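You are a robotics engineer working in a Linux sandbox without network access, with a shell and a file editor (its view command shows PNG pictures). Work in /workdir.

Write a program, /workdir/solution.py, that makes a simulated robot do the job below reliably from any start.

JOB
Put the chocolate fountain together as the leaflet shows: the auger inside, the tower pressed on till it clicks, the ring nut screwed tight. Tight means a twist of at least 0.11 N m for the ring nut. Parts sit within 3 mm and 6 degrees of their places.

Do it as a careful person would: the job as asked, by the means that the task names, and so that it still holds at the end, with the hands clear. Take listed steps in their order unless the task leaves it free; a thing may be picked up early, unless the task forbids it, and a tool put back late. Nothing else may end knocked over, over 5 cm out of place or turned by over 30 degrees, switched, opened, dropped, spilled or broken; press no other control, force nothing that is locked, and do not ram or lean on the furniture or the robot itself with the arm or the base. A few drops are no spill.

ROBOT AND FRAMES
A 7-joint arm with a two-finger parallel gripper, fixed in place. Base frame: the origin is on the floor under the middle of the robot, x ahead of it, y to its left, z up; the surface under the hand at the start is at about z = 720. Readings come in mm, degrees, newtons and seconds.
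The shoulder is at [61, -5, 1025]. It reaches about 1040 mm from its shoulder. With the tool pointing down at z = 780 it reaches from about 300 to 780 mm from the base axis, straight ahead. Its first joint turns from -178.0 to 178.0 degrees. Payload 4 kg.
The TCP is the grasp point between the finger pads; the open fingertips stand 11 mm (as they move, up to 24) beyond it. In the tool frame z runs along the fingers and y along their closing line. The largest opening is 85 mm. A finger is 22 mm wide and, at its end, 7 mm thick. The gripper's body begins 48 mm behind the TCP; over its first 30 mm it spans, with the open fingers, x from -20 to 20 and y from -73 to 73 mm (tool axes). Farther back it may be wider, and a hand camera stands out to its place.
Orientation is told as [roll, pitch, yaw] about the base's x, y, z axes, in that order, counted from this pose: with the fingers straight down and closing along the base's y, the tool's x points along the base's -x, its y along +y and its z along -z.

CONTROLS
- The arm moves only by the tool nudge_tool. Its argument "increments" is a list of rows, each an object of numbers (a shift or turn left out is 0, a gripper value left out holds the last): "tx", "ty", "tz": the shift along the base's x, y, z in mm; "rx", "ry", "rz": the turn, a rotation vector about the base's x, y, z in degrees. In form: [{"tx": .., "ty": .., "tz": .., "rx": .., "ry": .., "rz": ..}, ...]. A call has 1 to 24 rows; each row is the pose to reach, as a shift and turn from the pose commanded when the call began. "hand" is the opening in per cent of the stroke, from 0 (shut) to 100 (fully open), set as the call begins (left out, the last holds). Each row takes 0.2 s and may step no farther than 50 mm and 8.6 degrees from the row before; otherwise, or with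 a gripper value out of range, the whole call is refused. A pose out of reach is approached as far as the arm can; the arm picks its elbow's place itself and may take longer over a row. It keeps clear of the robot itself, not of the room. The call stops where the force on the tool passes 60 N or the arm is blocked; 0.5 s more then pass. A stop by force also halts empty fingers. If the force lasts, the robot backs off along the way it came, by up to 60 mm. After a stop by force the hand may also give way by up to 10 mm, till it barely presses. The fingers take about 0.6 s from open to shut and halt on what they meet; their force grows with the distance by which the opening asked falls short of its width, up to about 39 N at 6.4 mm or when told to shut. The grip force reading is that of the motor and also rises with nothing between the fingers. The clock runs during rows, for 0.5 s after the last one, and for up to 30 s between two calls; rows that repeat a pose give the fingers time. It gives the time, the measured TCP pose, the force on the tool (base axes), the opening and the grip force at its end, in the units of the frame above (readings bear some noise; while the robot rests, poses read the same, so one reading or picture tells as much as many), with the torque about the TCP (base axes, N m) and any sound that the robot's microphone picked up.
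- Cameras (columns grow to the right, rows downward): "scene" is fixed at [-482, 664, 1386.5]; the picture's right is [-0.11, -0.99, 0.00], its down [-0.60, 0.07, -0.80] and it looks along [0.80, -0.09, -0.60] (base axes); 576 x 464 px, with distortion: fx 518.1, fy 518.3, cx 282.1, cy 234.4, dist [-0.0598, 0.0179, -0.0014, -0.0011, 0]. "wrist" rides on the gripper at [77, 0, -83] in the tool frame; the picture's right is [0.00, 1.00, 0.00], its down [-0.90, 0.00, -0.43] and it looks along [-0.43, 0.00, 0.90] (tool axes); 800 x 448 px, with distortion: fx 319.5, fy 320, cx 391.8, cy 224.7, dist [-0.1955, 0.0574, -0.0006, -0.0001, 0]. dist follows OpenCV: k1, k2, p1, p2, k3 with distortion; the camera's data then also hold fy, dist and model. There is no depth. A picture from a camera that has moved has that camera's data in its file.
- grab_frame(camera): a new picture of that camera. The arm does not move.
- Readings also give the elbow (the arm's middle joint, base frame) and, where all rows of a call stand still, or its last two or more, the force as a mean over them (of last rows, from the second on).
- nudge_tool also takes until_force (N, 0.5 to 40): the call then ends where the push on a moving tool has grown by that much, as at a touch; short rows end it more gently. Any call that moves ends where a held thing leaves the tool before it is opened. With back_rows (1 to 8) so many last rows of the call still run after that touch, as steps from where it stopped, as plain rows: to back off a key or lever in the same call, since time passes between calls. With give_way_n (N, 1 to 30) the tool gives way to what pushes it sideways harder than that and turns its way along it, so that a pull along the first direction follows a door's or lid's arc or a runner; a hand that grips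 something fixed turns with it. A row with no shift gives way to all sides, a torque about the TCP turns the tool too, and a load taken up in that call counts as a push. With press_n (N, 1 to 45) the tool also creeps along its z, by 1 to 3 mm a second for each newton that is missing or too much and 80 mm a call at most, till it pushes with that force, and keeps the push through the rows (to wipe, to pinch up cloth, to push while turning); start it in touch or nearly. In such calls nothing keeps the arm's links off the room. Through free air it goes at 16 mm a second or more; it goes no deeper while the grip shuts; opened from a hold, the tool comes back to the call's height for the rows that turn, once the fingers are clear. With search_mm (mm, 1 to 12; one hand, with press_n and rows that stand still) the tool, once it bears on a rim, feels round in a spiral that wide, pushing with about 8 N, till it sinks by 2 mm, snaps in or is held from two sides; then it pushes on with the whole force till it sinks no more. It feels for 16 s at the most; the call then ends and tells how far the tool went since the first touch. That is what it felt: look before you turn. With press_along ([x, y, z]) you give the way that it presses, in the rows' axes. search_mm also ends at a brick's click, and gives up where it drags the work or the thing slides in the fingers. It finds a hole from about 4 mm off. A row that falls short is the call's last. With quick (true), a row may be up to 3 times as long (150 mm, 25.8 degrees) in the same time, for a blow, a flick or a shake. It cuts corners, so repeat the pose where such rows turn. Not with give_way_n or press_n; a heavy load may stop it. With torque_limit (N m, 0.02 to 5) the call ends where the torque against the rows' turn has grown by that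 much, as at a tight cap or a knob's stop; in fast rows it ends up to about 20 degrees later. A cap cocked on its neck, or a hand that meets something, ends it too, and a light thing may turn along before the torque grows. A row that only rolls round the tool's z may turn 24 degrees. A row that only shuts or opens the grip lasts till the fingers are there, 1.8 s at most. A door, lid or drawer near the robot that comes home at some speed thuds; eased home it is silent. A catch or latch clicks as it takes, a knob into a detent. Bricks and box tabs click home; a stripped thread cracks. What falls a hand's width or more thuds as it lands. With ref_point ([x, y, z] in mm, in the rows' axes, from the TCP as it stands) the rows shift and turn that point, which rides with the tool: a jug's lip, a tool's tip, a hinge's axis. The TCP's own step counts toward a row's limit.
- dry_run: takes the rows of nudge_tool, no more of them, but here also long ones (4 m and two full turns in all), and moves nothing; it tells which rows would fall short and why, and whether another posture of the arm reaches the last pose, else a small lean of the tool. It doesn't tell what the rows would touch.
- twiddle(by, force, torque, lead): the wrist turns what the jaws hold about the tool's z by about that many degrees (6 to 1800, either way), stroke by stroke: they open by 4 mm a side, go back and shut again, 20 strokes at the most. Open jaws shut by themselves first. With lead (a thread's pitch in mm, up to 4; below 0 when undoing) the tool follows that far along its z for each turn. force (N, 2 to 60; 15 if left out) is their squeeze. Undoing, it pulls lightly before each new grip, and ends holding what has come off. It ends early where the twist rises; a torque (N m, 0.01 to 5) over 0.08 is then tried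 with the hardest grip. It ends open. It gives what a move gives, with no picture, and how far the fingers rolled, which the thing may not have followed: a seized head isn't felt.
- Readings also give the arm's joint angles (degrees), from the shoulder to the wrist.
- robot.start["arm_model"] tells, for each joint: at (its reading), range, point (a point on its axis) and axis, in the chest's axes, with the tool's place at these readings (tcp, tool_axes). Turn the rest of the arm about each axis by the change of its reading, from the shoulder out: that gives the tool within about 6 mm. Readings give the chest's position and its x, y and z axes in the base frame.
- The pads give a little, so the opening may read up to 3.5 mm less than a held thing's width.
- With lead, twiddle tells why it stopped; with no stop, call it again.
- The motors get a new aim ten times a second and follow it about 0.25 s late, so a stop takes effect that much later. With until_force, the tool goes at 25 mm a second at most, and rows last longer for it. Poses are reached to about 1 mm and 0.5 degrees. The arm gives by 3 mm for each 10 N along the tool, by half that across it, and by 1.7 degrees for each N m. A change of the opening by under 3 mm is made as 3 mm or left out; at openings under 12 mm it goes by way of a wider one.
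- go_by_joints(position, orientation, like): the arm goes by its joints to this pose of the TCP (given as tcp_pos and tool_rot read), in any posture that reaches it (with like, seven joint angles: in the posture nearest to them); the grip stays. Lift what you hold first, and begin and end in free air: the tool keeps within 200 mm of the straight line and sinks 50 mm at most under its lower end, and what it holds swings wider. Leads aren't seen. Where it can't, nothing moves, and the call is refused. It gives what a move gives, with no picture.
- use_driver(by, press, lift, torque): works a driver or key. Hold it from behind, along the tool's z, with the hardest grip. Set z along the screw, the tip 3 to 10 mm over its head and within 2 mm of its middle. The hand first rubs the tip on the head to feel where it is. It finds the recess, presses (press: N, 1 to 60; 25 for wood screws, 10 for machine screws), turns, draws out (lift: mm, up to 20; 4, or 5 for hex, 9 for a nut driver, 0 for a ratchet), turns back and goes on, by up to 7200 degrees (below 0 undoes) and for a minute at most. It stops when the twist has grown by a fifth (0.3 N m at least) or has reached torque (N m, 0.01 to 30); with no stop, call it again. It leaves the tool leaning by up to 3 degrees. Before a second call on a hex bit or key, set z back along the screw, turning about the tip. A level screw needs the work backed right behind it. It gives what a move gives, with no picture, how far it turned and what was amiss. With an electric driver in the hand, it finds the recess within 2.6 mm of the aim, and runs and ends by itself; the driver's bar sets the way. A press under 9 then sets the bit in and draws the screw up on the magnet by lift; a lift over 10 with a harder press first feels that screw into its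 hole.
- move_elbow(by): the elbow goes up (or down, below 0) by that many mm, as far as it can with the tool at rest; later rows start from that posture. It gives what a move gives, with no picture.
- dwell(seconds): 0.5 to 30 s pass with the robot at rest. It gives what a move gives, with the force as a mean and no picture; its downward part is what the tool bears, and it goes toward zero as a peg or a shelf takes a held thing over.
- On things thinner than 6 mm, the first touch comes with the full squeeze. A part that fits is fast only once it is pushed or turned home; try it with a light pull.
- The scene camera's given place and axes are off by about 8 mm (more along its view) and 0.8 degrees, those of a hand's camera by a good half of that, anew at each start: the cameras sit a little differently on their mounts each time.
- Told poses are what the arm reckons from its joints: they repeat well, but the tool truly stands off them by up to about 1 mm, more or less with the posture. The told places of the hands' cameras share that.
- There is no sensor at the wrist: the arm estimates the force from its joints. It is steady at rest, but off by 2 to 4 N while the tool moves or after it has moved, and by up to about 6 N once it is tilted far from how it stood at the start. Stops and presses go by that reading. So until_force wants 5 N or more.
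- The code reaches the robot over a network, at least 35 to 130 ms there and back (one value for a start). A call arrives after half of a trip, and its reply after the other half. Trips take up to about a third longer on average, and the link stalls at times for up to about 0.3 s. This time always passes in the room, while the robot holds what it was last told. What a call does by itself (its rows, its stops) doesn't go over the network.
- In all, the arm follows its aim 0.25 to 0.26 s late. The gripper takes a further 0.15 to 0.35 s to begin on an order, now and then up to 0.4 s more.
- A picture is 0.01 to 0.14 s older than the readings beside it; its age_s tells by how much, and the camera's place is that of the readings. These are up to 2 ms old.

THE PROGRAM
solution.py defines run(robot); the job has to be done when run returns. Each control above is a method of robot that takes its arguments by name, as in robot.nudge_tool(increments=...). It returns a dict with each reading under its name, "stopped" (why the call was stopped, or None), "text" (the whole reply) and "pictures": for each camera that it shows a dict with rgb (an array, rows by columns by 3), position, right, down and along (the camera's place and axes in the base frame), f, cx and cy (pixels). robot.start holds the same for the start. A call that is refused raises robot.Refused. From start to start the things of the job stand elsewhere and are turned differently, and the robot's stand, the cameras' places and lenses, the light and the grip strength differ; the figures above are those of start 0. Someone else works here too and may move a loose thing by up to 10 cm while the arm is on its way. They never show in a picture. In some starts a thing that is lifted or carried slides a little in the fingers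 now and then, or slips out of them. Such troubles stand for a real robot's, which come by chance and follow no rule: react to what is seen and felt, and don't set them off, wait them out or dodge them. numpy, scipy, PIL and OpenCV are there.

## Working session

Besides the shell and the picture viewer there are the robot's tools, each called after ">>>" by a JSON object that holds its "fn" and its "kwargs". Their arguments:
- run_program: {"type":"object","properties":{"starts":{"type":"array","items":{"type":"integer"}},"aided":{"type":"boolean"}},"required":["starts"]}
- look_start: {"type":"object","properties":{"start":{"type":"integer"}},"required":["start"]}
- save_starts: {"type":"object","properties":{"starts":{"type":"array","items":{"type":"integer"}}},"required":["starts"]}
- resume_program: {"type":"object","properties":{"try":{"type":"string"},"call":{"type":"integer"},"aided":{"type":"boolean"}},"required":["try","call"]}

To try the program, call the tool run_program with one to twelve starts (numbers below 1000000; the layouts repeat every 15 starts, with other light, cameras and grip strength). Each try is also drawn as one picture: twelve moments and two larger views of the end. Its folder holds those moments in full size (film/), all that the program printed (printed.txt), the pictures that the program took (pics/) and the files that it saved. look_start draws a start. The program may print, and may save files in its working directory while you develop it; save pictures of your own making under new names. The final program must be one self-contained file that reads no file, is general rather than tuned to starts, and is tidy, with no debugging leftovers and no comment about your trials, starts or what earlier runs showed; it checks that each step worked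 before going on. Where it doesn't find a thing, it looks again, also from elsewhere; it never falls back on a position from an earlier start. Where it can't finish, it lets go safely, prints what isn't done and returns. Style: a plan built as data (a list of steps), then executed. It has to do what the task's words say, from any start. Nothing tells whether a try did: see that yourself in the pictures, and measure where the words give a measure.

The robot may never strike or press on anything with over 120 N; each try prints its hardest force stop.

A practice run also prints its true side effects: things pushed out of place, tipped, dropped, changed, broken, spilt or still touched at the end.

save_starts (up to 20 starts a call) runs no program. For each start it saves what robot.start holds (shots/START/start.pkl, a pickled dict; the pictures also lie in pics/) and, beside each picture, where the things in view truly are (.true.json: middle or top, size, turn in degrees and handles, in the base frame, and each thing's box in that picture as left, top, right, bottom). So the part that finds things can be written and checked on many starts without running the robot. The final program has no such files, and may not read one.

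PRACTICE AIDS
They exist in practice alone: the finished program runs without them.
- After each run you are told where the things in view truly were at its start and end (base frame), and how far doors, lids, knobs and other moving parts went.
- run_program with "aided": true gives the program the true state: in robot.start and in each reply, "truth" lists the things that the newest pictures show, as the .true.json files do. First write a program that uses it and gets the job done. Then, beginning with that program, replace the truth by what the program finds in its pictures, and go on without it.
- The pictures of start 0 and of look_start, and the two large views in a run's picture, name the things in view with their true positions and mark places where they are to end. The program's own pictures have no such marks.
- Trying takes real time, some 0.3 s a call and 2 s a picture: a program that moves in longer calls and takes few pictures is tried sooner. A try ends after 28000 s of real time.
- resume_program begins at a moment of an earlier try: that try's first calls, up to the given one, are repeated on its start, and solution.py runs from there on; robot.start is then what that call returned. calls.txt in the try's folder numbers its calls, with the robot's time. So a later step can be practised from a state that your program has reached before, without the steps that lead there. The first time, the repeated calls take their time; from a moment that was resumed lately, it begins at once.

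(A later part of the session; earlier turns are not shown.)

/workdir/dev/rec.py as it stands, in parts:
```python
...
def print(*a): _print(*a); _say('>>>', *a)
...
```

```bash
cd /workdir; grep " S \| RE \|>>>" runs/041_start35/log.txt | cut -d']' -f2- | sed 's/  */ /g;s/ RE .*=>/ RE/;s/the twist at.*/TIGHT/;s/it has come off.*/off/' | cut -c1-500
```

```text
 S calib [-0.4 0.3 0. ]
 S tw 300 2 rolled 97.0 2 pop p C h 189.4 (91.0, 124.0) off
 S tw 300 2 rolled 60.0 1 pop p C h 188.9 (31.0, 123.0) off
 S tw 300 2 rolled 41.0 1 pop p C h 188.6 (-10.0, 123.0) off
 S tw 300 2 rolled 143.0 2 pop p p h 187.9 (-153.0, 124.0) off
 S tw 300 2 rolled 300.0 3 None p p h 186.4 (-93.0, 118.0) 
 S tw 300 2 rolled 300.0 3 snap C C h 185.2 (-33.0, 89.0) 
 S tw 300 2 rolled 211.0 3 None C C h 184.0 (103.0, 90.0) TIGHT
 S --- 42.8 True
 S tw 40 2 rolled 40.0 1 pop p p h 183.3 (63.0, 49.0) 
 RE True
 S --- 39.6 True
 S tw 40 2 rolled 1.0 2 None C C h 183.5 (66.0, 50.0) TIGHT
 S tw -15 8 rolled -15.0 1 None C C h 183.5 (81.0, 50.0) 
 S --- 40.0 True
 S tw 40 8 rolled 40.0 1 pop p p h 183.2 (41.0, 16.0) 
 RE True
 S --- 42.8 True
 S tw 40 2 rolled 40.0 1 pop p p h 183.4 (1.0, -24.0) 
 RE True
 S --- 40.4 True
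 S tw 40 2 rolled 1.0 2 None C C h 183.9 (-6.0, -24.0) TIGHT
 S tw -15 8 rolled -15.0 1 None C C h 183.4 (10.0, -24.0) 
 S --- 40.0 True
 S tw 40 8 rolled 12.0 2 None C C h 183.7 (-5.0, -24.0) TIGHT
 S tw -15 8 rolled -15.0 1 None C C h 183.6 (10.0, -24.0) 
 S --- 42.8 True
 S tw 40 2 rolled 11.0 2 None C C h 183.7 (-4.0, -24.0) TIGHT
 S tw -15 8 rolled -15.0 1 pop p p h 183.3 (11.0, -9.0) 
 RE True
 S --- 40.4 True
 S tw 40 2 rolled 1.0 2 None C C h 183.3 (10.0, -9.0) TIGHT
 S tw -15 8 rolled -1.0 1 pop p p h 183.1 (11.0, -8.0) off
 RE True
 S --- 40.0 True
 S tw 40 8 rolled 1.0 2 None C C h 183.1 (9.0, -8.0) TIGHT
 S tw -15 8 rolled -15.0 1 pop p p h 182.7 (24.0, 7.0) 
 RE True
 S --- 43.6 True
 S tw 40 2 rolled 40.0 1 pop p p h 183.0 (-16.0, -33.0) 
 RE True
 S --- 40.0 True
 S tw 40 2 rolled 0.0 2 None C C h 183.8 (-18.0, -33.0) TIGHT
 S tw -15 8 rolled -15.0 1 pop p p h 183.4 (-3.0, -18.0) 
 RE True
 S --- 40.0 True
 S tw 40 8 rolled 0.0 2 None C C h 183.4 (-4.0, -18.0) TIGHT
 S tw -15 8 rolled -15.0 1 None C C h 183.5 (11.0, -17.0) 
 S --- 42.8 True
 S tw 40 2 rolled 2.0 2 None C C h 183.5 (3.0, -18.0) TIGHT
 S tw -15 8 rolled -15.0 1 pop p p h 183.1 (17.0, -3.0) 
 RE True
 S --- 40.4 True
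 S tw 40 2 rolled 2.0 2 None C C h 183.2 (11.0, -3.0) TIGHT
 S tw -15 8 rolled -15.0 1 None C C h 183.2 (26.0, -2.0) 
 S --- 40.4 True
 S tw 40 8 rolled 1.0 2 None C C h 183.2 (11.0, -2.0) TIGHT
 S tw -15 8 rolled -15.0 1 None C C h 183.1 (26.0, -2.0) 
```

```bash
cd /workdir; export OMP_NUM_THREADS=1 OPENBLAS_NUM_THREADS=1
python3 - <<'E'
import pickle,numpy as np
log,S=pickle.load(open('runs/027_start30/snaps.pkl','rb'))
for i in range(420,430):
    n,k,r=log[i]
    print(i,n,{a:np.round(b,1).tolist() for a,b in k.items() if a in('position','orientation','like')}, r if isinstance(r,str) else (r.get('tcp_pos'),r.get('tool_rot'),r.get('joint angles')))
E
cat dev/ed.py; grep -B3 -A22 "did not shut on the tower" runs/027_start34/log.txt | cut -c1-170 | head -8;  grep -B8 -A3 "crown has left" runs/027_start34/log.txt | cut -c1-170; grep -B14 -A12 "crown does not go" runs/027_start34/log.txt | cut -c1-170
```

```text
420 nudge_tool {} ([321.5, 632.7, 974.1], [0.3, 0.0, -76.9], [67.4, 64.2, -1.8, 12.1, 1.9, 103.6, 35.4])
421 dwell {} ([321.5, 632.7, 974.5], [0.3, 0.0, -76.9], [67.4, 64.2, -1.8, 12.0, 1.9, 103.7, 35.4])
422 grab_frame {} (None, None, None)
423 go_by_joints {'position': [314.6, 613.8, 1013.9], 'orientation': [0.2, -0.0, -76.9], 'like': [67.6, 58.9, 0.0, 16.2, 0.2, 104.8, 35.6]} ([314.7, 614.2, 1014.0], [0.3, 0.1, -76.9], [67.2, 58.7, -2.0, 16.6, 2.1, 104.4, 35.3])
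424 go_by_joints {'position': [303.3, 590.6, 1034.1], 'orientation': [19.8, 17.1, -113.3], 'like': [77.9, 37.2, -1.0, 61.5, 25.0, 70.6, -21.2]} ([303.3, 591.1, 1033.9], [20.0, 16.9, -113.3], [78.4, 37.4, 0.0, 61.1, 24.5, 70.8, -20.7])
425 go_by_joints {'position': [209.2, 521.0, 1025.6], 'orientation': [-0.0, 40.0, -134.9], 'like': [88.7, 15.7, 0.0, 106.4, 47.9, 36.7, -77.7]} it found no way there; nothing moved
426 nudge_tool {} ([303.3, 591.0, 1034.1], [20.0, 16.9, -113.3], [78.4, 37.5, 0.0, 61.0, 24.5, 70.8, -20.7])
427 go_by_joints {'position': [209.2, 521.0, 1025.6], 'orientation': [-0.0, 40.0, -134.9], 'like': [88.7, 15.7, 0.0, 106.4, 47.9, 36.7, -77.7]} it found no way there; nothing moved
428 nudge_tool {} ([303.3, 591.0, 1034.1], [20.0, 16.9, -113.3], [78.4, 37.5, 0.0, 61.0, 24.5, 70.8, -20.7])
429 go_by_joints {'position': [257.7, 569.6, 1058.8], 'orientation': [0.0, 12.0, -134.9], 'like': [73.8, 33.4, 0.0, 59.2, 5.9, 76.8, -29.6]} ([257.8, 569.8, 1059.0], [0.0, 12.1, -135.1], [73.1, 33.4, -1.3, 59.2, 6.8, 76.9, -30.1])
import re
def sub(f,a,b):
    s=open(f).read(); assert s.count(a)==1,(f,a,s.count(a)); open(f,'w').write(s.replace(a,b))
def method(f,name,new,indent='    '):
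    s=open(f).read(); m=re.search(rf'^{indent}def {name}\(.*?(?=^\n?{indent}(def |# ---|@)|^\n\n\S|\Z)',s,re.S|re.M); assert m,name
    open(f,'w').write(s[:m.start()]+(new.strip('\n')+'\n' if new else '')+s[m.end()+(0 if new else 1):])
def func(f,name,new):
    s=open(f).read(); m=re.search(rf'^def {name}\(.*?(?=^\n\n\S|\Z)',s,re.S|re.M); assert m,name
    open(f,'w').write(s[:m.start()]+(new.strip('\n')+'\n' if new else '')+s[m.end()+(0 if new else 2):])
A,B,C,D,E,F,G,H=[f'/workdir/dev/src/{n}.py' for n in 'a_base b_shapes c_vision d_hand e_arm f_find g_grips h_job'.split()]; R='/workdir/dev/rec.py'
[93 p19 174s]   SEAT auger ('[0.5 0.7 0. ] 0.4deg', '0.61') ERR [ 1.3 -0.8  0.5] tilt 0/0 ERR [ 0.6 -1.1  0.5] tilt 0/0
[96 p20 178s] TAKE tower cost 5 lean 20 open 64.3 [  -3.   60.    0.   67.  -15.   36. -143.]
[102 p21 191s]   close look [-0.4 -0.1 -0.1] 0.1deg ERR [ 0.5 -0.7  1.4] tilt 88/88
[109 p21 200s] >>> press the tower on over the auger: the fingers did not shut on the tower as planned
[125 p25 224s] SEARCHED {'tower': ([769.0, 8.0, 748.0], 90)}
[125 p25 224s] TAKE tower cost 5 lean 22 open 64.3 [  -4.   59.    0.   70.  -19.   33. -138.]
[130 p26 248s]   close look [-0.4  0.2 -0.3] 0.3deg ERR [ 1.3 -0.5  0.8] tilt 90/90
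[138 p27 258s]   grip [-0.8 -0.7  0.2] 0.3deg sup 0.68 at [ 161.2 -130.8   55.7] tilt 89.6 ERR [ 0.5 -0.3  1.5] tilt 90/90
[299 p49 497s]   grip [-0.  -0.2  0.5] 0.1deg sup 0.72 at [ -0.1   0.3 175.1] tilt 0.3 ERR [ 0.4 -1.7  0.8] tilt 0/0
[301 p49 502s]   lower [ -0.3   0.4 175. ] -> [ -0.5  -0.1 145.8] F [-0.6 -2.3  2.6]
[305 p50 507s]   SEAT small tier ('[-0.1 -0.4 -0.6] 0.7deg', '0.54') ERR [ 1.1 -1.2  0.4] tilt 1/0 ERR [ 1.1 -0.8  1.4] tilt 0/0
[308 p51 512s] TAKE crown cost 1 lean 3 open 72.8 [49. 65.  0. 53. -2. 59. 43.]
[312 p52 523s]   close look [-0.  -0.5  0.1] 0.7deg ERR [ 0.9 -0.9 -0.1] tilt 8/7
[320 p53 533s]   grip [ 0.1  0.8 -0.4] 1.0deg sup 0.77 at [-178.3  339.    32.2] tilt 7.7 ERR [ 1.2 -1.5  0.8] tilt 8/8
[320 p53 533s]   gap 56.2
[321 p53 535s] go_by_joints heard None | the held thing left the tool [534.3, 473.6, 810.0] [-0.5, -0.5, -2.7] 22.0 
[321 p53 535s] >>> put the crown on: the crown has left the fingers
[334 p57 552s] SEARCHED {'crown': ([525.0, 485.0, 731.0], 1)}
[334 p57 552s] TAKE crown cost 1 lean 9 open 72.8 [46. 60.  0. 65.  0. 45. -7.]
[340 p58 566s]   close look [-0.3 -0.4  0. ] 0.8deg ERR [ 0.2 -1.5  0.4] tilt 1/0
[399 p66 627s]   lower [  0.5   0.5 205.3] -> [  0.1   0.3 198.9] F [-0.5 -0.5 -2. ]
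[402 p67 629s]   grip [-0.   0.  -0.2] 1.9deg sup 0.76 at [  0.2  -1.  206.3] tilt 1.9 ERR [ 0.4 -1.3  0.1] tilt 2/2
[408 p67 635s] nudge_tool heard None | stopped in row 7: TOUCH [673.8, 171.3, 950.3] [-0.5, 1.5, 0.8] 56.2 
[408 p67 635s]   lower [ -0.7   0.3 205.1] -> [ -0.2   0.1 200.3] F [-0.5  1.5  0.8]
[411 p68 637s]   grip [ 0.2 -0.2 -0. ] 0.5deg sup 0.82 at [  1.1   1.4 205.8] tilt 0.2 ERR [ 0.3 -1.6  0.4] tilt 0/0
[414 p68 641s] nudge_tool heard None | stopped in row 6: TOUCH [671.1, 171.1, 950.2] [0.0, -1.5, 0.2] 56.2 
[414 p68 641s]   lower [ -0.    0.1 205.8] -> [  0.5  -0.3 200.4] F [ 0.  -1.5  0.2]
[417 p69 643s]   grip [-0.4 -0.   0.1] 0.2deg sup 0.80 at [ -1.4   1.1 205.2] tilt 0.2 ERR [ 0.7 -2.  -0. ] tilt 0/0
[419 p69 646s] nudge_tool heard None | stopped in row 6: TOUCH [670.6, 168.7, 949.9] [-1.9, -0.9, 0.2] 56.2 
[419 p69 646s]   lower [ -0.2  -0.1 205.4] -> [  0.1   0.7 199.8] F [-1.9 -0.9  0.2]
[422 p70 648s]   grip [ 0.  -0.1 -0. ] 0.1deg sup 0.78 at [ -2.1  -1.6 206. ] tilt 0.6 ERR [-0.2 -1.8  0.7] tilt 1/1
[427 p71 652s]   grip [0.1 0.2 0.1] 0.1deg sup 0.82 at [  1.5  -2.1 205. ] tilt 0.1 ERR [ 0.8 -1.3  0.4] tilt 0/0
[433 p71 659s] nudge_tool heard None | stopped in row 7: TOUCH [674.6, 167.5, 949.9] [-1.5, -0.1, -0.4] 56.2 
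[433 p71 659s]   lower [ -0.6  -0.2 203.8] -> [  0.5  -0.4 200. ] F [-1.5 -0.1 -0.4]
[434 p71 660s] >>> put the crown on: the crown does not go down
[440 p72 666s]   grip [-0.3 -0.1 -0.4] 1.0deg sup 0.83 at [  0.5  -0.1 218.3] tilt 1.0 ERR [ 0.8 -1.1  1. ] tilt 1/1
[446 p72 672s]   lower [  0.9  -0.2 217.8] -> [ -0.2   1.4 206.3] F [ 0.1  0.5 -1.5]
[448 p73 673s]   grip [-0.1  0.   0.2] 0.0deg sup 0.85 at [ -0.3   1.1 206.1] tilt 0.4 ERR [ 1.  -0.8  0.8] tilt 0/1
[452 p73 679s]   lower [  0.1   0.3 205.2] -> [ -0.2  -0.6 180. ] F [-1.2  0.4 -0.1]
[456 p74 684s]   SEAT crown ('[ 0.3 -0.4 -0.1] 1.1deg', '0.85') ERR [ 0.3 -1.8  0.8] tilt 1/0 ERR [ 1.1 -1.4  0.9] tilt 0/0
[459 p75 688s] TAKE ring nut cost 20 lean 8 open 56 [-10.  62.   0.  58.   2.  52. -11.]
[463 p76 695s]   close look [-0.6 -0.  -0. ] 0.5deg ERR [ 0.6 -1.1  0.6] tilt 0/0
[473 p77 707s]   grip [0.4 0.7 0. ] 0.8deg sup 0.78 at [  58.6 -297.1   33.9] tilt 1.1 ERR [-0.1 -1.4  0.7] tilt 1/1
[473 p77 707s]   gap 39.2
[477 p78 714s]   grip [-0.6  0.9 -0.1] 0.7deg sup 0.66 at [ -0.   -0.6 218.5] tilt 0.8 ERR [ 0.2 -1.8  0.2] tilt 1/1
[483 p78 719s]   lower [  0.3   0.4 217.8] -> [  0.3   0.7 204.7] F [ 0.2 -1.9 -0.1]
[485 p79 720s]   grip [-0.6  0.2 -0.3] 0.1deg sup 0.69 at [  0.2   0.3 204.7] tilt 0.1 ERR [ 0.3 -2.   0.2] tilt 0/0
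```

```bash
cd /workdir; wc -l dev/src/*.py; cat dev/src/h_job.py
```

```text
  108 dev/src/a_base.py
  174 dev/src/b_shapes.py
  187 dev/src/c_vision.py
  151 dev/src/d_hand.py
   81 dev/src/e_arm.py
  179 dev/src/f_find.py
  107 dev/src/g_grips.py
  546 dev/src/h_job.py
 1533 total


# ---------------------------------------------------------------- the job

@dataclass(frozen=True)
class Place:
    """Where a part belongs. Heights are those of its foot over the foot of the base.

    The part is lined up anew at each gate on its way down, and goes no lower than the last. Play is how far it may
    sit off the fountain's axis, leeway how far from its seat its height may be read when it is there. Slack is for
    fitting it to a picture.
    """
    seat: float
    gates: tuple
    play: float
    leeway: float = 2.3
    slack: tuple = (1.5, 1.5, 1.5, 3, 3, 0)


PLACES = {
    "bowl": Place(52, (92, 65, 50), 0.6),
    "auger": Place(60, (100, 82, 50), 0.5, leeway=7, slack=(1.5, 1.5, 0, 3, 3, 0)),
    "tower": Place(55, (200, 186, 120, 66, 53), 0.1),
    "large tier": Place(94, (215, 127, 93), 0.3),
    "medium tier": Place(120, (215, 153, 119), 0.3),
    "small tier": Place(146, (215, 175, 145), 0.3),
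    "crown": Place(181, (218, 205, 180.5), 0.5),
    "ring nut": Place(190, (218, 205, 191), 0.3),
}
NUT_TIGHT_HEIGHT, NUT_GRIP_HEIGHT, NUT_TORQUE, THREAD_PITCH = 184.0, 197.0, 0.2, 2.0
LIFT = 35.0
SEARCH_ORDER = ("bowl", "large tier", "medium tier", "small tier", "crown", "ring nut", "auger", "tower")
FEELERS = [reach * spin(angle)[:, 0] for reach, first in ((0, 0), (1.3, 0), (2.4, 45))
           for angle in range(first, 360, 90 if reach else 360)]

# Where the wrist camera looks: the spot on the board, the distance, the turn aside and the lean.
OVERVIEW = ((10, 0, 0), 430, 0, 12)
LEAFLET_VIEW = ((300, 0, 90), 420, 0, 45)
SIDE_VIEWS = (((10, 230, 0), 350, 25, 12), ((50, -250, 0), 350, -25, 12))
FURTHER_VIEWS = (((170, 250, 0), 380, -50, 20), ((170, -250, 0), 380, 50, 20), ((-90, 0, 0), 380, 0, 12),
                 ((0, 430, 0), 380, 0, 12), ((0, -430, 0), 380, 0, 12))


class Job:
    """What is known of the table, and the actions that the plan is made of."""

    def __init__(self, robot):
        self.robot, self.arm = robot, Arm(robot)
        self.world, self.mounted = {}, []
        self.held, self.grip = None, None

    # ------------------------------------------------------------ moving

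    def check(self, stopped):
        if self.held and (abs(self.arm.gap - self.grip.width) > 4 or "left the tool" in (stopped or "")):
            name, self.held = self.held, None
            raise Trouble(f"the {name} has left the fingers")
        if stopped:
            raise Trouble(f"the arm was stopped: {stopped}")

    def feel(self, goal, pace, force):
        """Moves toward the goal, and tells whether the hand or its load met something on the way."""
        stopped = self.arm.glide(goal, pace, until_force=force)
        self.check(stopped if "left the tool" in (stopped or "") else None)
        return bool(stopped)

    def route_to(self, goal):
        load = self.held and (self.held, self.grip.tool.inverse())
        return route(self.arm.joints, goal, self.arm.gap, self.world, load)

    def travel(self, *goals):
        """Goes to the first of the goals to which there is a clear way."""
        for goal in goals:
            postures = self.route_to(goal)
            if postures:
                for posture in postures:
                    self.check(self.arm.swing(posture))
                return
        raise Trouble("there is no clear way for the hand")

    def go_to_view(self, spot, distance, aside, lean):
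        board = self.world["board"]
        goals = viewpoints(board.outer(np.array(spot, float)), distance, bearing(board.R[:, 0]) + aside, lean)
        self.travel(*islice(goals, 12))

    def look_from(self, viewpoint):
        self.go_to_view(*viewpoint)
        return self.arm.look()

    def on_axis(self, height):
        return self.world["base"].shifted(height * UP)

    def height_of(self, pose):
        return pose.p[2] - self.world["base"].p[2]

    def held_pose(self):
        return self.arm.tool @ self.grip.tool.inverse()

    # ------------------------------------------------------------ looking

    def survey(self):
        """Finds the board, the leaflet and the parts, and how the wrist camera sits on its mount."""
        board = self.rough_board()
        self.world = {"board": board, "leaflet": board @ Pose([220, 0, 0])}
        self.arm.set_gap(OPEN)
        views = [self.look_from(view) for view in (OVERVIEW, LEAFLET_VIEW) + SIDE_VIEWS]
        over_base = raised(Pose(board.outer(np.array([35, 0, 100])), hand_turn(bearing(board.p - SHOULDER), 0)), 110)
        for twist in (-115, 0, 115):
            self.travel(over_base @ Pose(R=spin(twist)))
            views.append(self.arm.look())
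        world = find_fixtures(board, views)
        if not world:
            raise Trouble("the fountain's base is not to be seen")
        world["leaflet"] = find_leaflet(views, world)
        for name in SEARCH_ORDER:
            pose = find_part(name, views, world)
            if pose:
                world[name] = pose
        slacks = {"base": FLAT, "board": FLAT, **{name: LOOSE for name in PLACES if name in world}}
        self.world = fit(world, slacks, views, reach=1.5, drift=0.3, remount=True)
        self.arm.mount = views[0].mount
        self.find_missing()

    def rough_board(self):
        board = find_board(View(self.robot.grab_frame(camera="scene")["pictures"]["scene"]))
        for heading in (30, -20, 80, -70):
            if board:
                break
            self.travel(*islice(viewpoints(SHOULDER * [1, 1, 0] + spin(heading) @ [560, 0, BOARD_Z], 520, heading), 5))
            board = find_board(self.arm.look())
        if not board:
            raise Trouble("the kit's board is not to be seen")
        return board

    def find_missing(self):
        """Looks for the parts whose places aren't known, from more and more sides."""
        views = []
        for more in ((OVERVIEW,) + SIDE_VIEWS, FURTHER_VIEWS):
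            missing = [name for name in SEARCH_ORDER if name not in self.world and name != self.held]
            views += [self.look_from(view) for view in more if missing]
            for name in missing:
                pose = find_part(name, views, self.world)
                if pose:
                    self.world[name] = pose

    def take_stock(self):
        """Checks that the loose parts still lie where they did, and finds those that don't."""
        self.go_to_view(*OVERVIEW)
        view = self.look_at_fountain()
        for name in [name for name in PLACES if name in self.world and name not in self.mounted]:
            pose = fit(self.world, {name: (1.5, 1.5, 0.5, 0.5, 0.5, 1)}, [view])[name]
            share, in_view = support(name, pose, [view], self.world)
            if in_view > 0.3 and share < 0.33:
                del self.world[name]
        self.find_missing()

    def look_closely(self, name):
        """Corrects a part's pose from a picture taken just before the hand goes for it."""
        pose, share = located(name, self.world[name], self.arm.look(), self.world, (3, 3, 0, 2, 2, 3), 9)
        if share < FOUND:
            del self.world[name]
            raise Trouble(f"the {name} is no longer where it was")
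        self.world[name] = pose

    def look_at_fountain(self):
        """Takes a picture and places the fountain anew by it, which also makes up for the arm's own error."""
        view = self.arm.look()
        if not self.follow_fountain(view):
            names, shifts, soft = ["base"] + self.mounted, square(130, 2), view.softened(1.5)
            scores = sum(scan(name, self.world[name], shifts, [soft], {}) * SHAPES[name].radius for name in names)
            if not self.follow_fountain(view, shifts[scores.argmax()]):
                raise Trouble("the fountain is not where it was")
        return view

    def follow_fountain(self, view, shift=np.zeros(3)):
        """Moves the base and the mounted parts to where the picture shows them, if that is near this shift."""
        names = ["base"] + self.mounted
        world = {**self.world, **{name: self.world[name].shifted(shift) for name in names}}
        if self.held:
            world[self.held] = self.held_pose()
        slacks = {name: np.array([1, 1, 0.3, 1, 1, 0]) * PLACES[name].play for name in self.mounted}
        world = fit(world, {"base": FIXED, **slacks}, [view], reach=4, drift=1.5)
        shares, weights = np.array([support(name, world[name], [view], world) for name in names]).T
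        found = shares @ weights >= GLIMPSED * weights.sum()
        if found:
            self.world.update({name: self.world[name].shifted(shift - view.drift) for name in names})
        view.place(view.mount, np.zeros(3))
        return found

    def measure_grip(self, view):
        """Finds how the held part sits in the fingers now; it may have slid, or swung about the closing line."""
        name, tool, slack = self.held, self.arm.tool, PLACES[self.held].slack
        pose, share = located(name, self.held_pose(), view, self.world, slack, 9, leans=3)
        if share < GLIMPSED:
            pivot, angles = tool.at(fingertip(self.arm.gap) - 8), steps_within(24, np.degrees(2 / SHAPES[name].reach))
            poses = [self.held_pose().turned(turn(angle * tool.R[:, 1]), pivot) for angle in angles]
            shifts = grid(steps_within(15, 1), (0,), steps_within(15, 1)) @ tool.R.T
            guess = best_of(name, poses, shifts, [view.softened(1.5)], self.world)
            pose, share = located(name, guess, view, self.world, slack, 4)
            if share < FOUND:
                return
        self.grip = replace(self.grip, tool=pose.inverse() @ tool)

    def find_on_fountain(self, name, view):
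        """The part's pose at its seat or anywhere above it, or None."""
        place, seated = PLACES[name], self.on_axis(PLACES[name].seat)
        pose, share = located(name, seated, view, self.world, place.slack, 6, leans=3)
        if share < CLEAR and place.slack[2]:
            shifts = grid((-2, 0, 2), (-2, 0, 2), np.arange(-8, place.gates[0] - place.seat))
            guess = best_of(name, leanings(name, seated), shifts, [view.softened(1.5)], self.world)
            caught, caught_share = located(name, guess, view, self.world, place.slack, 4)
            if caught_share > share + 0.08:
                pose, share = caught, caught_share
        return pose if share > 0.38 else None

    # ------------------------------------------------------------ taking and leaving

    def rise_for(self, name, pose):
        """How far the part has to go straight up from this pose before it is free."""
        return max(PLACES[name].gates[0] - self.height_of(pose), 10) if self.is_on_axis(pose, 20) else LIFT

    def fitting_grips(self, name, world):
        """The grips with which the part can be put on the fountain, each with the cost of doing so."""
        place = PLACES[name]
        seats = [holds(name, self.on_axis(place.seat), [grip], place.gates[0] - place.seat, world, 30)
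                 for grip in GRIPS[name]]
        return [replace(ways[0].grip, cost=ways[0].cost) for ways in seats if ways]

    def picks(self, name, grips, world):
        """The holds with these grips on the part where it is now, the best first."""
        return holds(name, world[name], grips, self.rise_for(name, world[name]), world)

    def take(self, name, hold):
        """Picks the part up, after a last look at it."""
        seen_at = self.world[name]
        self.travel(backed_off(hold.tool))
        self.arm.set_gap(hold.grip.opening)
        self.look_closely(name)
        pose = self.world[name]
        tool = hold.tool.turned(swing(seen_at.axis, pose.axis), seen_at.p).shifted(pose.p - seen_at.p)
        if hold_cost(name, hold.grip, tool, LIFT, self.world) is None:
            raise Trouble(f"the {name} has to be taken another way")
        self.check(self.arm.glide(backed_off(tool, 10), pace=5, until_force=12))
        self.check(self.arm.glide(tool, pace=2, until_force=12))
        self.arm.settle(tool, 0.6)
        self.arm.set_gap(0)
        del self.world[name]
        if abs(self.arm.gap - hold.grip.width) > 3:
            raise Trouble(f"the fingers did not shut on the {name} as planned")
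        self.held, self.grip = name, replace(hold.grip, tool=pose.inverse() @ self.arm.tool, width=self.arm.gap)
        self.check(self.arm.glide(self.arm.tool.shifted(self.rise_for(name, pose) * UP), pace=6))
        self.measure_grip(self.arm.look())

    def release(self):
        """Lets go of the part and draws the hand back along its fingers."""
        self.world[self.held], self.held = self.held_pose(), None
        self.arm.set_gap(self.grip.opening)
        self.arm.draw_back(backed_off(self.arm.tool), pace=8)

    def spare_places(self, name, worlds):
        """Poses on the board at which the part lies free in all these worlds, the roomiest first."""
        board, shape = self.world["board"], SHAPES[name]
        turns = rests(name)[0]
        places = []
        for spot, rest in product(board.outer(grid(steps_within(120, 30), steps_within(300, 30), [0])), turns[::6]):
            pose = rest.shifted(spot)
            skin = pose.outer(shape.skin[::3])
            if (np.abs(board.inner(skin)[:, :2]) < BOARD_TOP[-1][:2]).all():
                room = min(distance_of(skin, world, [name, "board"], 70) for world in worlds)
                places.append((room - 0.1 * abs(np.hypot(*(spot - SHOULDER)[:2]) - 520), room, pose))
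        return [pose for _, room, pose in sorted(places, key=lambda place: -place[0]) if room > 15]

    def plan_shift(self, name, grips, later):
        """One of the grips, and the tool pose at which it lays the part where the fitting grips can take it later."""
        fitting, plans = self.fitting_grips(name, later), []
        for pose in self.spare_places(name, (self.world, later)):
            ways = holds(name, pose, grips, LIFT, self.world)
            again = ways and holds(name, pose, fitting, LIFT, later)
            if again:
                plans.append((ways[0].cost + again[0].cost, ways[0]))
            if len(plans) > 5:
                break
        if not plans:
            raise Trouble(f"there is no room for the {name}")
        return min(plans, key=lambda plan: plan[0])[1]

    def shift(self, name, later):
        """Lays the part somewhere from where it can be put on the fountain, once the world is as later."""
        if not self.held:
            picks = [ways[0] for grip in GRIPS[name] + SHIFTING_GRIPS.get(name, [])
                     if (ways := self.picks(name, [grip], self.world))]
            if not picks:
                raise Trouble(f"the hand can't get at the {name}")
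            grips = [replace(pick.grip, cost=pick.cost) for pick in picks]
            chosen = self.plan_shift(name, grips, later).grip
            self.take(name, next(pick for pick in picks if pick.grip.tool is chosen.tool and pick.cost == chosen.cost))
        self.put_down(self.plan_shift(name, [self.grip], later).tool)

    def put_down(self, tool):
        in_part = self.grip.tool
        self.travel(tool.shifted(LIFT * UP))
        self.measure_grip(self.arm.look())
        sunk = min((tool @ grip.inverse()).outer(SHAPES[self.held].skin)[:, 2].min() for grip in (in_part, self.grip.tool))
        self.feel(tool.shifted((BOARD_Z + 5 - sunk) * UP), 5, 8)
        self.feel(self.arm.tool.shifted(-9 * UP), 1.2, 5)
        name = self.held
        self.release()
        self.world[name] = refined(name, self.world[name], [self.arm.look()], self.world)[0]

    def make_room(self):
        """Moves any part out of the way that the hand couldn't get at once the fountain has grown beside it."""
        later = dict(self.world)
        for name, place in PLACES.items():
            if name in self.world and not self.picks(name, GRIPS[name] + SHIFTING_GRIPS.get(name, []), later):
                if self.picks(name, GRIPS[name] + SHIFTING_GRIPS.get(name, []), self.world):
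                    self.shift(name, later)
            later[name] = self.on_axis(place.seat)

    # ------------------------------------------------------------ building

    def mount(self, name):
        """Puts the part on the fountain, and checks that it sits there."""
        if not self.held:
            self.take_stock()
            if name not in self.world:
                raise Trouble(f"the {name} is not to be seen")
            if self.is_seated(name, self.world[name]):
                return self.count_as_mounted(name)
            grips = self.fitting_grips(name, self.world)
            if not self.picks(name, grips, self.world):
                self.shift(name, self.world)
            picks = self.picks(name, grips, self.world)
            if not picks:
                raise Trouble(f"the {name} lies badly")
            self.take(name, picks[0])
        self.insert(name)
        if name == "tower":
            self.press_tower()
        self.release()
        pose = self.find_on_fountain(name, self.look_at_fountain())
        if not pose:
            del self.world[name]
            raise Trouble(f"the {name} is not on the fountain")
        self.world[name] = pose
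        if not self.is_seated(name, pose):
            raise Trouble(f"the {name} does not sit right")
        self.count_as_mounted(name)

    def is_on_axis(self, pose, within):
        return np.hypot(*(pose.p - self.world["base"].p)[:2]) < within

    def is_seated(self, name, pose):
        place = PLACES[name]
        return self.is_on_axis(pose, 2.5) and abs(self.height_of(pose) - place.seat) < place.leeway and pose.tilt < 4

    def count_as_mounted(self, name):
        self.world[name] = self.on_axis(PLACES[name].seat)
        self.mounted.append(name)

    def insert(self, name):
        """Lowers the held part to its seat. Where it catches, it is lifted and tried again a little aside."""
        place = PLACES[name]
        rise = place.gates[0] - place.seat
        ways = holds(name, self.on_axis(place.seat), [self.grip], rise, self.world)
        if not ways:
            self.shift(name, self.world)
            raise Trouble(f"the {name} had turned in the fingers")
        self.travel(*[way.tool.shifted(rise * UP) for way in ways[:6]])
        for gate, end in zip(place.gates, place.gates[1:]):
            for feeler in FEELERS:
                self.line_up(gate, feeler)
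                touched = self.lower(gate, end, feeler, steer=end != place.gates[-1])
                height = self.height_of(self.held_pose())
                if not touched or height < place.seat + place.leeway:
                    break
                self.check(self.arm.glide(self.arm.tool.shifted((gate + 1 - height) * UP), pace=4))
            else:
                raise Trouble(f"the {name} does not go down")
        if height < place.seat - place.leeway:
            raise Trouble(f"the {name} has missed its seat")

    def tool_for(self, height, offset):
        """The tool pose, near the present one, that holds the part upright on the fountain's axis at this height."""
        part = self.held_pose()
        return Pose(self.on_axis(height).p + offset, swing(part.axis, UP) @ part.R) @ self.grip.tool

    def line_up(self, height, feeler):
        """Brings the held part over the fountain's axis by sight."""
        for _ in range(3):
            view = self.look_at_fountain()
            self.check(None)
            self.measure_grip(view)
            goal = self.tool_for(height, feeler)
            small = np.linalg.norm(goal.p - self.arm.tool.p) < 4 and angle_between(goal.axis, self.arm.tool.axis) < 2.5
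            self.check(self.arm.settle(goal))
            if small:
                break

    def lower(self, start, end, offset, steer):
        """Goes down, and tells whether the part met something. Steered, it is kept on the axis in short legs."""
        legs = int((start - end) / 18) + 1 if steer else 1
        for height in np.linspace(start, end, legs + 1)[1:]:
            if self.feel(self.tool_for(height, offset), 4 if steer else 2, 7):
                return True
        return False

    def press_tower(self):
        """Pushes down with what the hand holds or stands on, till the tower clicks."""
        for force in (12, 22, 26, 32):
            if not self.arm.tower_clicked:
                self.arm.call("nudge_tool", increments=[{}] * 6, press_n=force, press_along=[0, 0, -1])
        self.arm.ease_off()

    def tips_on_axis(self, axes, height, gap):
        """The tool pose with these axes that has the fingers' ends on the fountain's axis at this height."""
        return Pose(self.on_axis(height + 6).p - (fingertip(gap) - 6) * axes[:, 2], axes)

    def reach_top(self, height, gap):
        """Brings the fingers' ends to this height on the fountain's axis, as upright as they reach there."""
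        out = bearing(self.world["base"].p - SHOULDER)
        for lean, twist in product((0, 1, 2, 3, 4, 6, 8), (-45, -20, -70, 0, 30)):
            axes = hand_turn(out, lean) @ spin(twist)
            hovers = [self.tips_on_axis(hand_turn(out, lean + more) @ spin(twist), 235, gap) for more in (0, 2, 4, 7)]
            if joints_for(self.tips_on_axis(axes, height + 3, gap)) is not None and any(map(self.route_to, hovers)):
                self.arm.set_gap(gap)
                self.travel(*hovers)
                self.look_at_fountain()
                tool = self.tips_on_axis(axes, height, gap)
                self.check(self.arm.glide(tool, pace=4, until_force=10))
                self.arm.swing_to(tool, joints_for(tool))
                return tool
        raise Trouble("the fountain's top is out of reach")

    def keep_tower_clicked(self):
        """Presses the tower home again if it was heard to come loose: on its top, or beside the nut on the crown."""
        if not self.arm.tower_clicked:
            name, gap = ("crown", 45.5) if "ring nut" in self.mounted else ("tower", 17)
            tool = self.reach_top(PLACES[name].seat + SHAPES[name].height + 6, gap)
            self.arm.glide(tool.shifted(-11 * UP), pace=1.5, until_force=5)
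            self.press_tower()
            self.arm.draw_back(tool.shifted(25 * UP))
        if not self.arm.tower_clicked:
            raise Trouble("the tower does not click")

    def tighten_nut(self):
        """Screws the ring nut down till the twist has risen, and checks that it sits low enough for that.

        The fingers hold it lightly and are centred anew after each quarter turn, as a push aside unclicks the tower.
        """
        name, stopped = "ring nut", ""
        self.keep_tower_clicked()
        tool = self.reach_top(NUT_GRIP_HEIGHT, 50)
        for _ in range(24):
            stopped = self.arm.call("twiddle", by=90, force=2.5, torque=NUT_TORQUE, lead=THREAD_PITCH) or ""
            if self.arm.gap < 48:
                self.arm.set_gap(52)
            if "torque" in stopped or not self.arm.tower_clicked:
                break
            self.arm.swing_to(tool, joints_for(tool))
        self.arm.draw_back(backed_off(self.arm.tool, 30))
        self.world[name] = self.find_on_fountain(name, self.look_at_fountain()) or self.world[name]
        if not self.arm.tower_clicked:
            raise Trouble("the tower has come loose")
        if "torque" not in stopped or self.height_of(self.world[name]) > NUT_TIGHT_HEIGHT + 1.8:
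            raise Trouble("the ring nut is not tight yet")

    def withdraw(self):
        """Takes the hand clear, and checks that everything is still in its place."""
        self.keep_tower_clicked()
        self.go_to_view((45, 0, 120), 330, 0, 40)
        view = self.look_at_fountain()
        for name in self.mounted:
            pose = fit(self.world, {name: (1, 1, 1, 1, 1, 1)}, [view])[name]
            share, in_view = support(name, pose, [view], self.world)
            if in_view > 0.3 and share < 0.25:
                raise Trouble(f"the {name} is not in its place")

    # ------------------------------------------------------------ when something has gone wrong

    def back_out(self):
        """Gets the hand into free air, with the part if it holds one."""
        if self.held:
            self.feel(self.arm.tool.shifted(self.rise_for(self.held, self.held_pose()) * UP), 5, 15)
            return
        self.arm.set_gap(self.arm.gap + 12)
        if clearance(self.arm.tool, self.arm.gap, self.world) < 40:
            self.arm.glide(backed_off(self.arm.tool, 45), pace=5, until_force=15)

    def give_up(self):
        """Puts down what the hand holds and takes the hand clear, as far as that can be done."""
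        for pose in self.spare_places(self.held, [self.world]) if self.held else ():
            ways = self.held and holds(self.held, pose, [self.grip], LIFT, self.world)
            if ways:
                with suppress(Trouble):
                    self.put_down(ways[0].tool)
        with suppress(Trouble):
            if "board" in self.world and not self.held:
                self.go_to_view(*OVERVIEW)


@dataclass(frozen=True)
class Step:
    aim: str
    action: object
    arguments: tuple = ()
    attempts: int = 3


PLAN = [
    Step("find the kit", Job.survey, attempts=2),
    Step("make room round the base", Job.make_room, attempts=4),
    Step("put the bowl on the base", Job.mount, ("bowl",), 7),
    Step("stand the auger on the shaft", Job.mount, ("auger",), 7),
    Step("press the tower on over the auger", Job.mount, ("tower",), 7),
    Step("make sure that the tower has clicked", Job.keep_tower_clicked),
    Step("slide the large tier down the tower", Job.mount, ("large tier",), 7),
    Step("slide the medium tier down the tower", Job.mount, ("medium tier",), 7),
    Step("slide the small tier down the tower", Job.mount, ("small tier",), 7),
    Step("put the crown on", Job.mount, ("crown",), 7),
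    Step("make sure that the tower is still clicked", Job.keep_tower_clicked),
    Step("set the ring nut on its thread", Job.mount, ("ring nut",), 7),
    Step("screw the ring nut tight", Job.tighten_nut, attempts=10),
    Step("check the fountain with the hand clear", Job.withdraw, attempts=2),
]


def carry_out(job, step):
    for _ in range(step.attempts):
        try:
            step.action(job, *step.arguments)
            return True
        except Trouble as trouble:
            print(f"{step.aim}: {trouble}")
            with suppress(Trouble):
                job.back_out()
    return False


def run(robot):
    job = Job(robot)
    for index, step in enumerate(PLAN):
        if not carry_out(job, step):
            job.give_up()
            print("Not done: " + "; ".join(later.aim for later in PLAN[index:]) + ".")
            return
    print("The fountain is put together.")
```

```bash
cd /workdir; cat dev/src/e_arm.py; cat dev/src/a_base.py
```

```text
# ---------------------------------------------------------------- the robot's controls

class Arm:
    """The robot's controls, with their latest readings."""

    def __init__(self, robot):
        self.robot, self.mount, self.tower_clicked = robot, Pose(), False
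        self._read(robot.start)

    def _read(self, reply):
        axes = Rotation.from_euler("xyz", reply["tool_rot"], degrees=True).as_matrix() @ TOOL_DOWN
        self.tool, self.joints = Pose(reply["tcp_pos"], axes), np.array(reply["joint angles"], float)
        self.gap, self.force = float(reply["finger_gap"]), np.array(reply["ft_force"], float)
        for sound in re.findall("snap|pop", str(reply.get("heard"))):
            self.tower_clicked = sound == "snap"

    def call(self, control, **arguments):
        """Runs a control and returns why it stopped, if it did."""
        try:
            reply = getattr(self.robot, control)(**arguments)
        except self.robot.Refused as refusal:
            raise Trouble(f"{control} was refused: {refusal}")
        self._read(reply)
        return reply["stopped"]

    def look(self):
        """A wrist picture, taken at rest."""
        self.call("dwell", seconds=0.5)
        covers = [(block, self.tool) for block in fingers(round(self.gap), 2.0) + HAND_BODY[:1]]
        return View(self.robot.grab_frame(camera="wrist")["pictures"]["wrist"], self.mount, covers)

    def set_gap(self, gap):
        return self.call("nudge_tool", increments=[{}] * 4, hand=float(np.clip(gap / OPEN, 0, 1) * 100))

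    def glide(self, goal, pace=15.0, **options):
        """A straight move of pace mm a row at most."""
        change = np.r_[goal.p - self.tool.p, turn_of(goal.R @ self.tool.R.T)]
        count = min(int(max(np.linalg.norm(change[:3]) / pace, np.linalg.norm(change[3:]) / 4)) + 1, 24)
        rows = [dict(zip(("tx", "ty", "tz", "rx", "ry", "rz"), map(float, change * (row + 1) / count)))
                for row in range(count)]
        return self.call("nudge_tool", increments=rows, **options)

    def settle(self, goal, tolerance=0.35):
        """Nudges the tool until it stands at the goal; friction in the joints leaves it a little off after a move."""
        for _ in range(5):
            miss = goal.p - self.tool.p
            if np.linalg.norm(miss * [1, 1, 0.4]) < tolerance and np.linalg.norm(turn_of(goal.R @ self.tool.R.T)) < 0.4:
                break
            stopped = self.glide(goal, pace=6)
            if stopped:
                return stopped
        return None

    def ease_off(self):
        """Takes back the push that the tool still exerts downward."""
        for _ in range(4):
            if self.force[2] > 6:
                self.glide(self.tool.shifted(0.3 * self.force[2] * UP), pace=2)

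    def draw_back(self, goal, pace=4.0):
        """Takes the empty hand to the goal. It goes on after stops, which come where the fingers leave something."""
        for _ in range(5):
            self.glide(goal, pace)
            if np.linalg.norm(goal.p - self.tool.p) < 2:
                break

    def swing_to(self, tool, joints):
        angles = Rotation.from_matrix(tool.R @ TOOL_DOWN).as_euler("xyz", degrees=True)
        return self.call("go_by_joints", position=tool.p.tolist(), orientation=angles.tolist(), like=joints.tolist())

    def swing(self, posture):
        """A move by the joints, in legs that are short enough to keep to the straight way between the postures."""
        start, legs = self.joints, int(np.abs(posture - self.joints).max() / 110) + 1
        for leg in range(legs):
            joints = start + (posture - start) * (leg + 1) / legs
            stopped = self.swing_to(tool_at(joints), joints)
            if stopped:
                return stopped
        return None
"""Assembles the chocolate fountain: bowl, auger, tower, three tiers, crown and ring nut.

Every part is a body of revolution. Its outline is fitted to the edges in the wrist camera's pictures,
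on the table, in the fingers and on the fountain. Lengths are in mm, angles in degrees, forces in N.
"""
import re
from contextlib import suppress
from copy import copy
from dataclasses import dataclass, replace
from functools import lru_cache
from itertools import islice, product

import cv2
import numpy as np
from scipy.spatial import ConvexHull
from scipy.spatial.transform import Rotation


class Trouble(Exception):
    """A step did not go as planned."""


# ---------------------------------------------------------------- geometry

EX, EY, UP = np.eye(3)


def unit(v):
    return v / (np.linalg.norm(v, axis=-1, keepdims=True) + 1e-12)


def turn(vector):
    return Rotation.from_rotvec(np.asarray(vector, float), degrees=True).as_matrix()


def turn_of(matrix):
    return Rotation.from_matrix(matrix).as_rotvec(degrees=True)


def spin(angle, axis=2):
    """The turn about one of the coordinate axes."""
    c, s = np.cos(np.radians(angle)), np.sin(np.radians(angle))
    i, j = (axis + 1) % 3, (axis + 2) % 3
    matrix = np.eye(3)
    matrix[i, i], matrix[i, j], matrix[j, i], matrix[j, j] = c, -s, s, c
    return matrix


def angle_between(a, b):
    return float(np.degrees(np.arccos(np.clip(unit(a) @ unit(b), -1, 1))))


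def swing(a, b):
    """The shortest turn that takes direction a to direction b."""
    return turn(unit(np.cross(a, b)) * angle_between(a, b))


def bearing(v):
    return float(np.degrees(np.arctan2(v[1], v[0])))


def wrapped(angle):
    return (angle + 180) % 360 - 180


def grid(*axes):
    return np.stack(np.meshgrid(*axes, indexing="ij"), -1).reshape(-1, len(axes)).astype(float)


def steps_within(reach, step):
    return np.arange(-int(reach / step), int(reach / step) + 1) * float(step)


class Pose:
    """A rigid placement. A part's pose has its origin in the middle of its foot and z along its axis."""

    def __init__(self, p=(0, 0, 0), R=None):
        self.p = np.array(p, float)
        self.R = np.eye(3) if R is None else np.array(R, float)

    def __matmul__(self, other):
        return Pose(self.p + self.R @ other.p, self.R @ other.R)

    @property
    def axis(self):
        return self.R[:, 2]

    @property
    def tilt(self):
        return angle_between(self.axis, UP)

    def inverse(self):
        return Pose(-self.p @ self.R, self.R.T)

    def outer(self, points):
        return points @ self.R.T + self.p

    def inner(self, points):
        return (points - self.p) @ self.R

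    def at(self, height):
        return self.p + height * self.axis

    def shifted(self, by):
        return Pose(self.p + by, self.R)

    def turned(self, rotation, about):
        return Pose(about + rotation @ (self.p - about), rotation @ self.R)
```

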